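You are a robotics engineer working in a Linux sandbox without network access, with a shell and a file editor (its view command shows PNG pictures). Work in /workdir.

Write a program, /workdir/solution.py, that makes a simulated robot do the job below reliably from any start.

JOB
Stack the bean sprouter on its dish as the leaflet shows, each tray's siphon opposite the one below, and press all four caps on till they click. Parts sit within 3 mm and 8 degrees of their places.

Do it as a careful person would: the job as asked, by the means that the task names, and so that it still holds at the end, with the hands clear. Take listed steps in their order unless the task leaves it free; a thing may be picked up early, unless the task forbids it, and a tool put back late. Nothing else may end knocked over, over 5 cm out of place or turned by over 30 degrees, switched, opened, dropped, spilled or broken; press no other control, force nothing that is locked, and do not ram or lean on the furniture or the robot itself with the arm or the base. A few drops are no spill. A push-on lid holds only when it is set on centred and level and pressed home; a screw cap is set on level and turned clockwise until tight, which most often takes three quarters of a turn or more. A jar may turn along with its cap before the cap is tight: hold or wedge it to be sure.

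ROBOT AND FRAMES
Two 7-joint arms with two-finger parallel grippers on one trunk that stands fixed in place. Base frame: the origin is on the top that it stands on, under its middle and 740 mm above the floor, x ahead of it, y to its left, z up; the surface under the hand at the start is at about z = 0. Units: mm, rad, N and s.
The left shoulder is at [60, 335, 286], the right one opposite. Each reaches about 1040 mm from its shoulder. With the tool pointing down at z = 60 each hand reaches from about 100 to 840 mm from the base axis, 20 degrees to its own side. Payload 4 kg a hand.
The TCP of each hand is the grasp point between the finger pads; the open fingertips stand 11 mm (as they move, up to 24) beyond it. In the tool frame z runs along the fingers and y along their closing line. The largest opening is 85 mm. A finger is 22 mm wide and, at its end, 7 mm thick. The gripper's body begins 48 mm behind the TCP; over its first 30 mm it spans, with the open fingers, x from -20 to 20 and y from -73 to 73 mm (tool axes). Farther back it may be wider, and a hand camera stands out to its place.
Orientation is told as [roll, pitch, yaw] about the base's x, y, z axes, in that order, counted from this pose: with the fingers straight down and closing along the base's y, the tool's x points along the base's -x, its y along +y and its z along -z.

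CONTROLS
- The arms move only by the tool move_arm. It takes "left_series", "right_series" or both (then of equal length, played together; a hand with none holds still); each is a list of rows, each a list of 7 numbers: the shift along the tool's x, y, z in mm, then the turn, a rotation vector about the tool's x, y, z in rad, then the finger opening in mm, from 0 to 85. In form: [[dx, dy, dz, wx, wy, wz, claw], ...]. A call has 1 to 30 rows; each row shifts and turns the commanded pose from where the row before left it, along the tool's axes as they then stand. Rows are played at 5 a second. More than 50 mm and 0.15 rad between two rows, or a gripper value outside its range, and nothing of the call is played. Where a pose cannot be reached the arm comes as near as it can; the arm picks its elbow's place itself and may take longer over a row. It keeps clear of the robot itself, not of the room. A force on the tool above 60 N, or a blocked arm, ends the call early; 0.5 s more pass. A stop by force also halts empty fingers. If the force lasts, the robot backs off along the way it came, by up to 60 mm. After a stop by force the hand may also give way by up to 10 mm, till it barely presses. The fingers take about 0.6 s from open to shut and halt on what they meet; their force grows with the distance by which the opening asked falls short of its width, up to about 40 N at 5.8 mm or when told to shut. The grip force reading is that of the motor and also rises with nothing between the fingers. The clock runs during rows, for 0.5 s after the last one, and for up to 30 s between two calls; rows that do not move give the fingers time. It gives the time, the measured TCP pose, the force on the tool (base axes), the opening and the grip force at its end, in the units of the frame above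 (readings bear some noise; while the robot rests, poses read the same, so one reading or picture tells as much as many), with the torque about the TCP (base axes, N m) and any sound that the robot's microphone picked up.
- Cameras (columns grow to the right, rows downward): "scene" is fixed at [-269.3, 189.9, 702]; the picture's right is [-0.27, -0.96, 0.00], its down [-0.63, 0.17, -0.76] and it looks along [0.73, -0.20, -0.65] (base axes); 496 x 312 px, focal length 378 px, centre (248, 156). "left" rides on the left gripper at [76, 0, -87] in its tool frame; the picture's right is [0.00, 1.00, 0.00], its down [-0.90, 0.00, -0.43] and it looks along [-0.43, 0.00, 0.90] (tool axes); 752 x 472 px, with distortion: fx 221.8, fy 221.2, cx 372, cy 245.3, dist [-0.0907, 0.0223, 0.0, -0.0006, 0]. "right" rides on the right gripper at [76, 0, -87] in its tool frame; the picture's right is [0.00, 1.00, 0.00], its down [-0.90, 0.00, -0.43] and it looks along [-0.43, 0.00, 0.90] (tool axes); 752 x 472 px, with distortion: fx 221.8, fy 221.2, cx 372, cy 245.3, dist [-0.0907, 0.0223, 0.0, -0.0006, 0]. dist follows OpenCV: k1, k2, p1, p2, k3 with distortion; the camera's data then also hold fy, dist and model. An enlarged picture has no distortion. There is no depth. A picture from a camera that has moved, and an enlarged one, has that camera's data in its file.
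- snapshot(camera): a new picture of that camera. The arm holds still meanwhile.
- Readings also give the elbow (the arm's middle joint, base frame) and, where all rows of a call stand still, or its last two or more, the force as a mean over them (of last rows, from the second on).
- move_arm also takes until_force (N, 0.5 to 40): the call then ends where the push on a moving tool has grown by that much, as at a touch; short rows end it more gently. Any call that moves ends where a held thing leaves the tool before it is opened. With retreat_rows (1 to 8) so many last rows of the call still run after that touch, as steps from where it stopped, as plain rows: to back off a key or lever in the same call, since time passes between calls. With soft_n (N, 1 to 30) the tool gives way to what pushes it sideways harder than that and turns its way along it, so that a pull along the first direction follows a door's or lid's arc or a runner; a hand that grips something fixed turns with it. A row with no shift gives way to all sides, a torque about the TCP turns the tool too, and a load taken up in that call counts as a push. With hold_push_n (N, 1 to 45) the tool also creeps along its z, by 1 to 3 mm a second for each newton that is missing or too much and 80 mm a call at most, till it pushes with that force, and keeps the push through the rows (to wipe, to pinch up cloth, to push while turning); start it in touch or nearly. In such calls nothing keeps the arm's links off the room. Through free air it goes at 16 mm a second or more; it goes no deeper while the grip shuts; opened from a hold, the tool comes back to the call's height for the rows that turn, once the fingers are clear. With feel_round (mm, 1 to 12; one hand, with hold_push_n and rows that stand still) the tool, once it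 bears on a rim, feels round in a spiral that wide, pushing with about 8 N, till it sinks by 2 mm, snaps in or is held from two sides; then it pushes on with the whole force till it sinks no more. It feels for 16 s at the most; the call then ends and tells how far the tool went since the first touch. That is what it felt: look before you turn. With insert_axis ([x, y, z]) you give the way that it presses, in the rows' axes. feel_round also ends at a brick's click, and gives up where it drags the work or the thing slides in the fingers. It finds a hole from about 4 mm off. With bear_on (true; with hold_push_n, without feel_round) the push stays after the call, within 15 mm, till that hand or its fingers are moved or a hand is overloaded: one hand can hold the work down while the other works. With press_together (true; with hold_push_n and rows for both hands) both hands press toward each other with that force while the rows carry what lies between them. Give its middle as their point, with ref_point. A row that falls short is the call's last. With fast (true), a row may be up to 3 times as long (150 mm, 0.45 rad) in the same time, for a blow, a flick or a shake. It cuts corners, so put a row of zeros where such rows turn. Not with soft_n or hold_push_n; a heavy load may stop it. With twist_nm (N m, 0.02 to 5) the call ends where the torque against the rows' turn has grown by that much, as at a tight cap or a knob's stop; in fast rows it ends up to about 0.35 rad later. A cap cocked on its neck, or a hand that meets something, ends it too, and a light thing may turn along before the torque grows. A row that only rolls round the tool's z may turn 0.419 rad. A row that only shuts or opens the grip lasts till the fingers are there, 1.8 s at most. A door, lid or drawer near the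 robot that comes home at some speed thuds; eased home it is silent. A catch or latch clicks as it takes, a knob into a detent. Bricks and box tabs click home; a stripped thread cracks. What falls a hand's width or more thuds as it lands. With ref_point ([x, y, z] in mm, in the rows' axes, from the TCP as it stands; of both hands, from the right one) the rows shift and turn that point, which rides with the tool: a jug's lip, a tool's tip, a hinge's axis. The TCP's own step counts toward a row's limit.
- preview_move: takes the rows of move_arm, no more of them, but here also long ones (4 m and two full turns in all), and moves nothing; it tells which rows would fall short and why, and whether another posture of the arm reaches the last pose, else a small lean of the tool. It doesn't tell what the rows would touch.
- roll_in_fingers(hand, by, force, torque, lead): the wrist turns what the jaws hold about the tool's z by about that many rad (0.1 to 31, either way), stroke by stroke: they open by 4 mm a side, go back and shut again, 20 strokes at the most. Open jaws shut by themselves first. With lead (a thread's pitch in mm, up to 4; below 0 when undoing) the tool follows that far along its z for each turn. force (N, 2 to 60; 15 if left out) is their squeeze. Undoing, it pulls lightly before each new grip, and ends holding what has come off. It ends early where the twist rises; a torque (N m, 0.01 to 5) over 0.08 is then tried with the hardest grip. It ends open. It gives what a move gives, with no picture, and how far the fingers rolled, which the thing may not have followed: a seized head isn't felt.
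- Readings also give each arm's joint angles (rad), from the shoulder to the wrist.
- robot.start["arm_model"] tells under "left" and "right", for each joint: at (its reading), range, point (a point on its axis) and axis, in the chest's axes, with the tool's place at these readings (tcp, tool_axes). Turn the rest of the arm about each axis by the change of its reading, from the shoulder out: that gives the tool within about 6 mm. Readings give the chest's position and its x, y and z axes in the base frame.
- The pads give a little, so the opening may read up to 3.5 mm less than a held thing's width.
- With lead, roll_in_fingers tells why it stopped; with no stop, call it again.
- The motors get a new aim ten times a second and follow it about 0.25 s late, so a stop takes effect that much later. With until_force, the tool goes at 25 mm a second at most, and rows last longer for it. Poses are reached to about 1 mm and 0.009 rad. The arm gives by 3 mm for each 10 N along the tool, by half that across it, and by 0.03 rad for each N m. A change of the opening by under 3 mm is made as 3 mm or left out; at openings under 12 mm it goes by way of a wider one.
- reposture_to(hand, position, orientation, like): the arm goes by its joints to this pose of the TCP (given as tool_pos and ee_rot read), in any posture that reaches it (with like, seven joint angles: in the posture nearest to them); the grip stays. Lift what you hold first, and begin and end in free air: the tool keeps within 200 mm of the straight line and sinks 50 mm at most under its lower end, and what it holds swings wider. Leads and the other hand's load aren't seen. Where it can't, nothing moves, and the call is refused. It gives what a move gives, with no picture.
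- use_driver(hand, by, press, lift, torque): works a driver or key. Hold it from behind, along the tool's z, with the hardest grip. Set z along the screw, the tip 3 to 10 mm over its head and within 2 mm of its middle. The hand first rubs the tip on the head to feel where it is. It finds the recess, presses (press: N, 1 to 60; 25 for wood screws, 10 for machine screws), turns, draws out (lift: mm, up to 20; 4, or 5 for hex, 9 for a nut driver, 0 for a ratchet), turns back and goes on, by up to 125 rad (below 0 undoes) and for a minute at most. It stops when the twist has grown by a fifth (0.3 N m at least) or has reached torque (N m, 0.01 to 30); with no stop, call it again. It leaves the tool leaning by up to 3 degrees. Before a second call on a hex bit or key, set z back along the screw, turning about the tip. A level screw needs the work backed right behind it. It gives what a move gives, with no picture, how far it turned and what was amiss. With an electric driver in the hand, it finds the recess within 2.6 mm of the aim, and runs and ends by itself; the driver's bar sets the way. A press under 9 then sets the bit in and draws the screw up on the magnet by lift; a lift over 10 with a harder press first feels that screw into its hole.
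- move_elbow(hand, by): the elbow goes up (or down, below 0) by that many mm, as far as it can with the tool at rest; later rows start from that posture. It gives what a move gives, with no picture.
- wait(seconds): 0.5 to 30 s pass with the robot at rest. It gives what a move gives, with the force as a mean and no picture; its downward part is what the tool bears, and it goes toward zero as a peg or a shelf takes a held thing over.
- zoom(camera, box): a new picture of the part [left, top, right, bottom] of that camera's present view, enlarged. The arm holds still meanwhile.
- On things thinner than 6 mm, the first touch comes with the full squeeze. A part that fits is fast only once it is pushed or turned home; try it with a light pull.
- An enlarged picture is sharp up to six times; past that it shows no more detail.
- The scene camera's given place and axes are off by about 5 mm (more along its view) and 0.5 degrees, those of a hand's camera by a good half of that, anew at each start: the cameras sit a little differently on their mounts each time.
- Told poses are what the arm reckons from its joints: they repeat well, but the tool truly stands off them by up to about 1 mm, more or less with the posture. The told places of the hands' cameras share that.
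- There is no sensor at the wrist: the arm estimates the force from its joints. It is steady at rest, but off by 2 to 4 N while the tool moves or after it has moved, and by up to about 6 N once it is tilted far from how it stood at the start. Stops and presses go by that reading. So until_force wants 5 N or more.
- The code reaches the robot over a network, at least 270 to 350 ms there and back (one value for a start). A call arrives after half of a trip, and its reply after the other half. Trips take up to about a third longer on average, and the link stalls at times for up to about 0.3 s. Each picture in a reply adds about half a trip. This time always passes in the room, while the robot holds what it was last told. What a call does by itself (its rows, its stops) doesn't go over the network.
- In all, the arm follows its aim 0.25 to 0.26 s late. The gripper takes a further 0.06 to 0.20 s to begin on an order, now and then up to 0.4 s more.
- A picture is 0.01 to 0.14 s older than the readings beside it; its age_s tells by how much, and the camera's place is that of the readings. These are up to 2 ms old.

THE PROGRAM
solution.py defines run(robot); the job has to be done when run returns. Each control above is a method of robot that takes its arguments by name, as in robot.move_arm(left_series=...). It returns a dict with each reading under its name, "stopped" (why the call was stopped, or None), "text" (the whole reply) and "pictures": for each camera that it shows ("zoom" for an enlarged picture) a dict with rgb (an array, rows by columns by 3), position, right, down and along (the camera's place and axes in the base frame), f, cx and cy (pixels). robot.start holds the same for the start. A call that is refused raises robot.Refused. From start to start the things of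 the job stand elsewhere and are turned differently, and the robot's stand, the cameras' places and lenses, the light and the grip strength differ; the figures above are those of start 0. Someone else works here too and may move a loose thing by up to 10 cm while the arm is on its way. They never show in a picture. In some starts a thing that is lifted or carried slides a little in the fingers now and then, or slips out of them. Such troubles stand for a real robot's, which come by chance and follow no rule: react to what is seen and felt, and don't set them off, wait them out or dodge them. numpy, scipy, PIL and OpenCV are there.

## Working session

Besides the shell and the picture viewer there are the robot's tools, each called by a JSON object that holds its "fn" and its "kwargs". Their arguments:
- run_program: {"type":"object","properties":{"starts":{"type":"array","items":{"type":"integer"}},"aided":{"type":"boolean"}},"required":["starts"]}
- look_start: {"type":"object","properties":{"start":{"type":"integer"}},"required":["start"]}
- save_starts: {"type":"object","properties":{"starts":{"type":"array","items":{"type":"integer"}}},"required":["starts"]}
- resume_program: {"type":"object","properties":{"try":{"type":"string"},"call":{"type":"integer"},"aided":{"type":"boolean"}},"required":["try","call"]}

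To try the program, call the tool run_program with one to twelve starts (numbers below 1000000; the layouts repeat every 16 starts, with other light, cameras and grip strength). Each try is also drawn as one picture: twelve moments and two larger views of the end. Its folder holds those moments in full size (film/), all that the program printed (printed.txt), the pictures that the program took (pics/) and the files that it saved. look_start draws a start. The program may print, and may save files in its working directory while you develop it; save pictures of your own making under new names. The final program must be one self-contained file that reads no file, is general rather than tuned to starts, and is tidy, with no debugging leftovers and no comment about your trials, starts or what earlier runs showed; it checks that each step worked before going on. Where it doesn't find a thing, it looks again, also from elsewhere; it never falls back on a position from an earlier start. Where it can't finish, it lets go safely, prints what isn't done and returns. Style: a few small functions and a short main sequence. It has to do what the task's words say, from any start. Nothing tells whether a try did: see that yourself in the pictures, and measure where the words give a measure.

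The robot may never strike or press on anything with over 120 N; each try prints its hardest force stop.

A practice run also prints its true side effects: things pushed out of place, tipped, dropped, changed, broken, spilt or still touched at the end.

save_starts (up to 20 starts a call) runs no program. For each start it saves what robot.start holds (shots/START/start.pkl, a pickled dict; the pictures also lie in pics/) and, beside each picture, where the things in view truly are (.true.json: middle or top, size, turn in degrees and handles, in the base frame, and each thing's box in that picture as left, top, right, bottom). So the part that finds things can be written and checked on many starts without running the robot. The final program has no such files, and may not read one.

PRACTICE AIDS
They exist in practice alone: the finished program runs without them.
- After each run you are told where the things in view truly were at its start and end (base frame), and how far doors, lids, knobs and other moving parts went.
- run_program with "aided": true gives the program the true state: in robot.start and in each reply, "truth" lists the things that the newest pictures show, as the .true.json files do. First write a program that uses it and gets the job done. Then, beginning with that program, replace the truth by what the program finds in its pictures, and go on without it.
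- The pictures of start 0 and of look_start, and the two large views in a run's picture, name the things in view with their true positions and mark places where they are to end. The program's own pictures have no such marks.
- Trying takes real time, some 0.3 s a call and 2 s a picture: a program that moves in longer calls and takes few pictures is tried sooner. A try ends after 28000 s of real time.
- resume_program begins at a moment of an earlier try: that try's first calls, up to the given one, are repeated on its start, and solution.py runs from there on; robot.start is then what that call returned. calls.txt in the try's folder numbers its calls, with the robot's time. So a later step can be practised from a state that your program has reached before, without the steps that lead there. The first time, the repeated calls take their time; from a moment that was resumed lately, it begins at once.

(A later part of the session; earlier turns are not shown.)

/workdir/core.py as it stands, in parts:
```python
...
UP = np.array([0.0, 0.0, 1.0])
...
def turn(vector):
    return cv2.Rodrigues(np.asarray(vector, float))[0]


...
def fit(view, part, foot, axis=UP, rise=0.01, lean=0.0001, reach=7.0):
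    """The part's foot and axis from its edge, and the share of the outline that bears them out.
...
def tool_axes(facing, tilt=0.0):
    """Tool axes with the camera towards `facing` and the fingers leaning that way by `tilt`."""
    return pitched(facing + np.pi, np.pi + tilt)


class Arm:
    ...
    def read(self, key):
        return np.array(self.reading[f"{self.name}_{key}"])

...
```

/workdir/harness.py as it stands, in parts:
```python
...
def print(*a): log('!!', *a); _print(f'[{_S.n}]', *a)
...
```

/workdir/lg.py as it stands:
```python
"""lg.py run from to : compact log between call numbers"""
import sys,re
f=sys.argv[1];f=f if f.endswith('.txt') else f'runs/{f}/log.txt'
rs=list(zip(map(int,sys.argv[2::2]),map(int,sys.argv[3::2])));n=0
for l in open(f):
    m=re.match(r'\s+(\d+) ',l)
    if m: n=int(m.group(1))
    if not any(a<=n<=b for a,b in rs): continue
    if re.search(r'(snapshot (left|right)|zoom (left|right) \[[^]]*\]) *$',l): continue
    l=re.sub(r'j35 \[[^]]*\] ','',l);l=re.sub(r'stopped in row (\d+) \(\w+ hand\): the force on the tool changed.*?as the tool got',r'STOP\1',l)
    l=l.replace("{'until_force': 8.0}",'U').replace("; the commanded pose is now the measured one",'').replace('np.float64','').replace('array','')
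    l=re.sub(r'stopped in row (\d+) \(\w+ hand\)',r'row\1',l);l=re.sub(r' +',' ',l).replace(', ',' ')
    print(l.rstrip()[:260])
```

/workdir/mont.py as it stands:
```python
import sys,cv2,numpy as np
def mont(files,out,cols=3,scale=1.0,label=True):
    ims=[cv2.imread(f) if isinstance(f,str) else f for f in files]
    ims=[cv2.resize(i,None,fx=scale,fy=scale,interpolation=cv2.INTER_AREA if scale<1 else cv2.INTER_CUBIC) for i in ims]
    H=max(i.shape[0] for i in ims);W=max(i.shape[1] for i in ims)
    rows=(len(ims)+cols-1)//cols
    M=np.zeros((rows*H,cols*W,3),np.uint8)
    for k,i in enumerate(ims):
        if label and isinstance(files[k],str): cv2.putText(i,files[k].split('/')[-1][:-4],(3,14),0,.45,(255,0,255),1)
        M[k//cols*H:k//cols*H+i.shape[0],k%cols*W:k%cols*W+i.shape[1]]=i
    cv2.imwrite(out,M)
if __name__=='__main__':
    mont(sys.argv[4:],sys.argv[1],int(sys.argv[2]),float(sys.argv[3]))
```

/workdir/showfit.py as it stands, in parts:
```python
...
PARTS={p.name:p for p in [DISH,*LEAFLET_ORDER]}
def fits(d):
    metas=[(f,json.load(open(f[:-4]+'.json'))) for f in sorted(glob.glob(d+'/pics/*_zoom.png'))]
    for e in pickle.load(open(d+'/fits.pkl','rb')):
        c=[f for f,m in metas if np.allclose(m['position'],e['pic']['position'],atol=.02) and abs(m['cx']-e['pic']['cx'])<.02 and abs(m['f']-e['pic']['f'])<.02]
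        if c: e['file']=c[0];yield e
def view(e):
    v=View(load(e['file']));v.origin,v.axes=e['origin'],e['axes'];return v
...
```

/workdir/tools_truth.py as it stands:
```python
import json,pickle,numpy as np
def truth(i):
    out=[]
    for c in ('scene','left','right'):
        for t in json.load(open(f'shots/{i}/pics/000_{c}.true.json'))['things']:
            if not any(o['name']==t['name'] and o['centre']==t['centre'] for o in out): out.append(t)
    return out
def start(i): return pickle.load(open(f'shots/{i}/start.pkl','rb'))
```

View /workdir/pics/m.png

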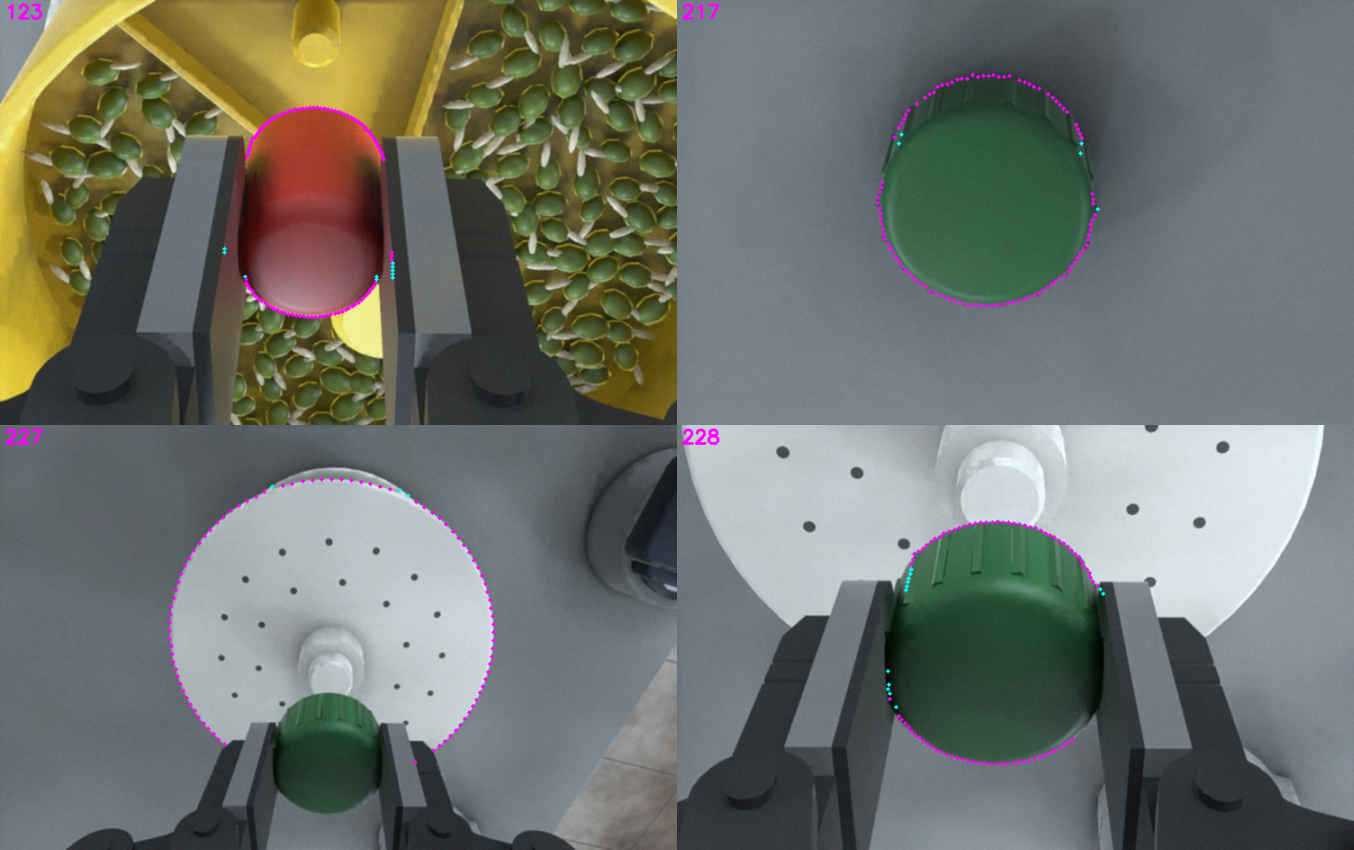

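```bash
cd /workdir && cat > t15.py <<'E'
from showfit import *
import re
S={'vent cap':[],'siphon cap':[]}
for d in sorted(glob.glob('runs/016_start*')+glob.glob('runs/013_start[2-7]')):
    L=open(d+'/log.txt').read().split('\n')
    for e in fits(d):
        if e['part'] not in S or e['args'][0][2]<50: continue
        i=next(k for k,l in enumerate(L) if re.match(r'\s+%d zoom'%e['n'],l))
        mv=next(l for l in L[i::-1] if re.match(r'\s+\d+ t\d+ ',l));yaw=float(re.findall(r'\[([^]]*)\]',mv)[1].split()[-1])
        S[e['part']].append((view(e),*e['args'][:2],turn(UP*yaw)@tool_axes(np.pi)))
for name,opts in (('vent cap',[(16,.4,16.8),(15.85,.4,16.8),(15.85,.4,17.3),(15.8,.0,17.3),(15.75,0,17.6),(15.9,0,16.2)]),('siphon cap',[(8.9,.4,19.6),(8.95,.4,19.6),(9,.4,19.4),(9,.6,19.6)])):
  for r,lo,hi in opts:
    part=PARTS[name]._replace(radius=r,low=lo,high=hi);rows=[]
    for v,f0,a0,R in S[name][:24]:
        a=fit(v,part,f0,a0,3.0,.001,10.);b=fit(v,part,f0,a0,.01,.001,10.);rows.append(np.r_[(a[0]-f0)@R,((b[0]-f0)@R)[:2],a[2]])
    rows=np.array(rows);m=np.median(rows,0);print(name,r,lo,hi,m,'mad',1.48*np.median(np.abs(rows-m),0))
E
python3 t15.py
```

```text
vent cap 16 0.4 16.8 [-0.92 -0.05  0.87 -0.4   0.15  0.72] mad [0.21 0.45 0.86 0.36 0.52 0.06]
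vent cap 15.85 0.4 16.8 [-0.38 -0.05  0.09 -0.3  -0.04  0.71] mad [0.22 0.43 0.84 0.26 0.49 0.06]
vent cap 15.85 0.4 17.3 [-0.9  -0.04  1.1  -0.2   0.16  0.74] mad [0.26 0.48 0.82 0.34 0.38 0.07]
vent cap 15.8 0.0 17.3 [-1.13 -0.03  1.2  -0.25  0.14  0.73] mad [0.27 0.49 0.77 0.39 0.43 0.05]
vent cap 15.75 0 17.6 [-1.27 -0.02  1.53 -0.01  0.08  0.73] mad [0.27 0.49 0.73 0.45 0.52 0.09]
vent cap 15.9 0 16.2 [-0.35 -0.06 -0.47 -0.63 -0.01  0.72] mad [0.18 0.44 0.84 0.27 0.58 0.06]
siphon cap 8.9 0.4 19.6 [ 0.38  0.19 -0.96 -0.24  0.2   0.76] mad [0.56 0.45 0.55 0.51 0.45 0.07]
siphon cap 8.95 0.4 19.6 [ 0.12  0.2  -0.58 -0.29  0.21  0.77] mad [0.55 0.45 0.55 0.51 0.43 0.06]
siphon cap 9 0.4 19.4 [ 0.15  0.2  -0.73 -0.36  0.2   0.77] mad [0.54 0.44 0.58 0.51 0.43 0.08]
siphon cap 9 0.6 19.6 [ 0.15  0.2  -0.53 -0.23  0.2   0.77] mad [0.54 0.44 0.58 0.5  0.43 0.07]
```

```bash
cd /workdir && for s in 0 1 2 7; do python3 lg.py 013_start$s 1 500 | grep -B7 -m1 "missed\|met some" | grep "take\|fit\|find_s\|tray\|cap\|lid\|Trou" | cut -c1-200; echo; done; grep -c . runs/016_start*/log.txt | head -0; python3 - <<'E'
from tools_truth import start
m=start(0)['arm_model']['left']
for k,v in m.items(): print(k,str(v)[:900])
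E
```

```text
 fit siphon cap from [126.12 9.35 0. ] to [126.49 9.24 0. ] axis [-0. 0.] share 1.00
 fit siphon cap from [126.49 9.24 0. ] to [126.48 9. 0. ] axis [-0. -0.] share 1.00
 65 t136 move r [126.5 9.5 85.9] [ 0. -0. -2.35] F [-1.4 -0.6 0.6] g 35.9 0.1 cap [103 22 11] y0 t0
 66 t140 move r [126.9 9.4 31.3] [ 0. -0. -2.35] F [-0.4 -0.5 0.1] g 35.9 0.0 U cap [77 35 11] y0 t0
!! Trouble: the fingers missed the siphon cap.

 fit green tray from [725.16 -82.24 0. ] to [724.88 -82.25 -0.01] axis [ 0.16 -0.05] share 0.90
 find_siphon (([ 741.24 -124.33 23.91]) (-68.8) (45.15))
 fit green tray from [724.88 -82.25 -0. ] to [724.32 -82.31 0.17] axis [0.39 0.27] share 0.92
 find_siphon (([ 741.01 -124.24 24.26]) (-68.3) (45.13))
 46 t107 move r [723.6 -82.7 64.9] [ 0.01 0.23 -2.78] F [-0.2 0.0 -0.1] g 37.6 0.5 U STOP14 tray [697 -149 23] y-69 t0
!! Trouble: the fingers met something on the way to the green tray.

 find_siphon (([517.14 106.35 53.13]) (63.1) (45.25))
> take siphon cap[ 446.97 -146.66 0. ]
 fit siphon cap from [ 446.97 -146.66 0. ] to [ 445.36 -146.91 -0. ] axis [0. 0.] share 1.00
 62 t130 move r [445.9 -147.0 30.7] [0. 0. 3.14] F [-0.3 -1.2 -0.8] g 36.0 0.1 U cap [477 -70 11] y0 t0
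!! Trouble: the fingers missed the siphon cap.

> take siphon cap[101.28 33.14 0. ]
 fit siphon cap from [101.28 33.14 0. ] to [102.21 30.83 0. ] axis [-0. 0.] share 1.00
 63 t139 move r [102.3 31.0 30.9] [ 0. 0. -2.36] F [0.6 0.2 0.7] g 35.6 0.0 U cap [94 92 11] y0 t0
!! Trouble: the fingers missed the siphon cap.

at [0.03142, 0.3557, -0.63478, 1.4748, 0.21206, 1.38003, 2.46528]
range [[-3.05433, 3.05433], [-2.19911, 2.19911], [-3.05433, 3.05433], [0.03491, 2.53073], [-3.05433, 3.05433], [-2.04204, 2.04204], [-3.05433, 3.05433]]
point [[60.0, 330.0, -128.3], [60.2, 335.4, 0.0], [133.6, 339.4, 197.3], [203.1, 332.1, 395.8], [359.0, 199.0, 357.7], [440.0, 133.8, 337.6], [440.0, 133.6, 170.2]]
axis [[0.0, 0.0, -1.0], [0.0314, 0.9995, 0.0], [0.348, -0.0109, 0.9374], [0.5808, 0.7874, -0.2064], [0.7658, -0.6146, -0.1892], [0.6259, 0.7799, 0.0002], [0.0005, -0.0002, -1.0]]
slides [False, False, False, False, False, False, False]
tcp [440.1, 133.6, 28.1]
tool_axes [[-1.0, 0.0, -0.0005], [0.0, 1.0, -0.0002], [0.0005, -0.0002, -1.0]]Traceback (most recent call last):
  File "/workdir/lg.py", line 13, in <module>
    print(l.rstrip()[:260])
    ~~~~~^^^^^^^^^^^^^^^^^^
BrokenPipeError: [Errno 32] Broken pipe
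Traceback (most recent call last):
  File "/workdir/lg.py", line 13, in <module>
    print(l.rstrip()[:260])
    ~~~~~^^^^^^^^^^^^^^^^^^
BrokenPipeError: [Errno 32] Broken pipe
Traceback (most recent call last):
  File "/workdir/lg.py", line 13, in <module>
    print(l.rstrip()[:260])
    ~~~~~^^^^^^^^^^^^^^^^^^
BrokenPipeError: [Errno 32] Broken pipe
Traceback (most recent call last):
  File "/workdir/lg.py", line 13, in <module>
    print(l.rstrip()[:260])
    ~~~~~^^^^^^^^^^^^^^^^^^
BrokenPipeError: [Errno 32] Broken pipe
```

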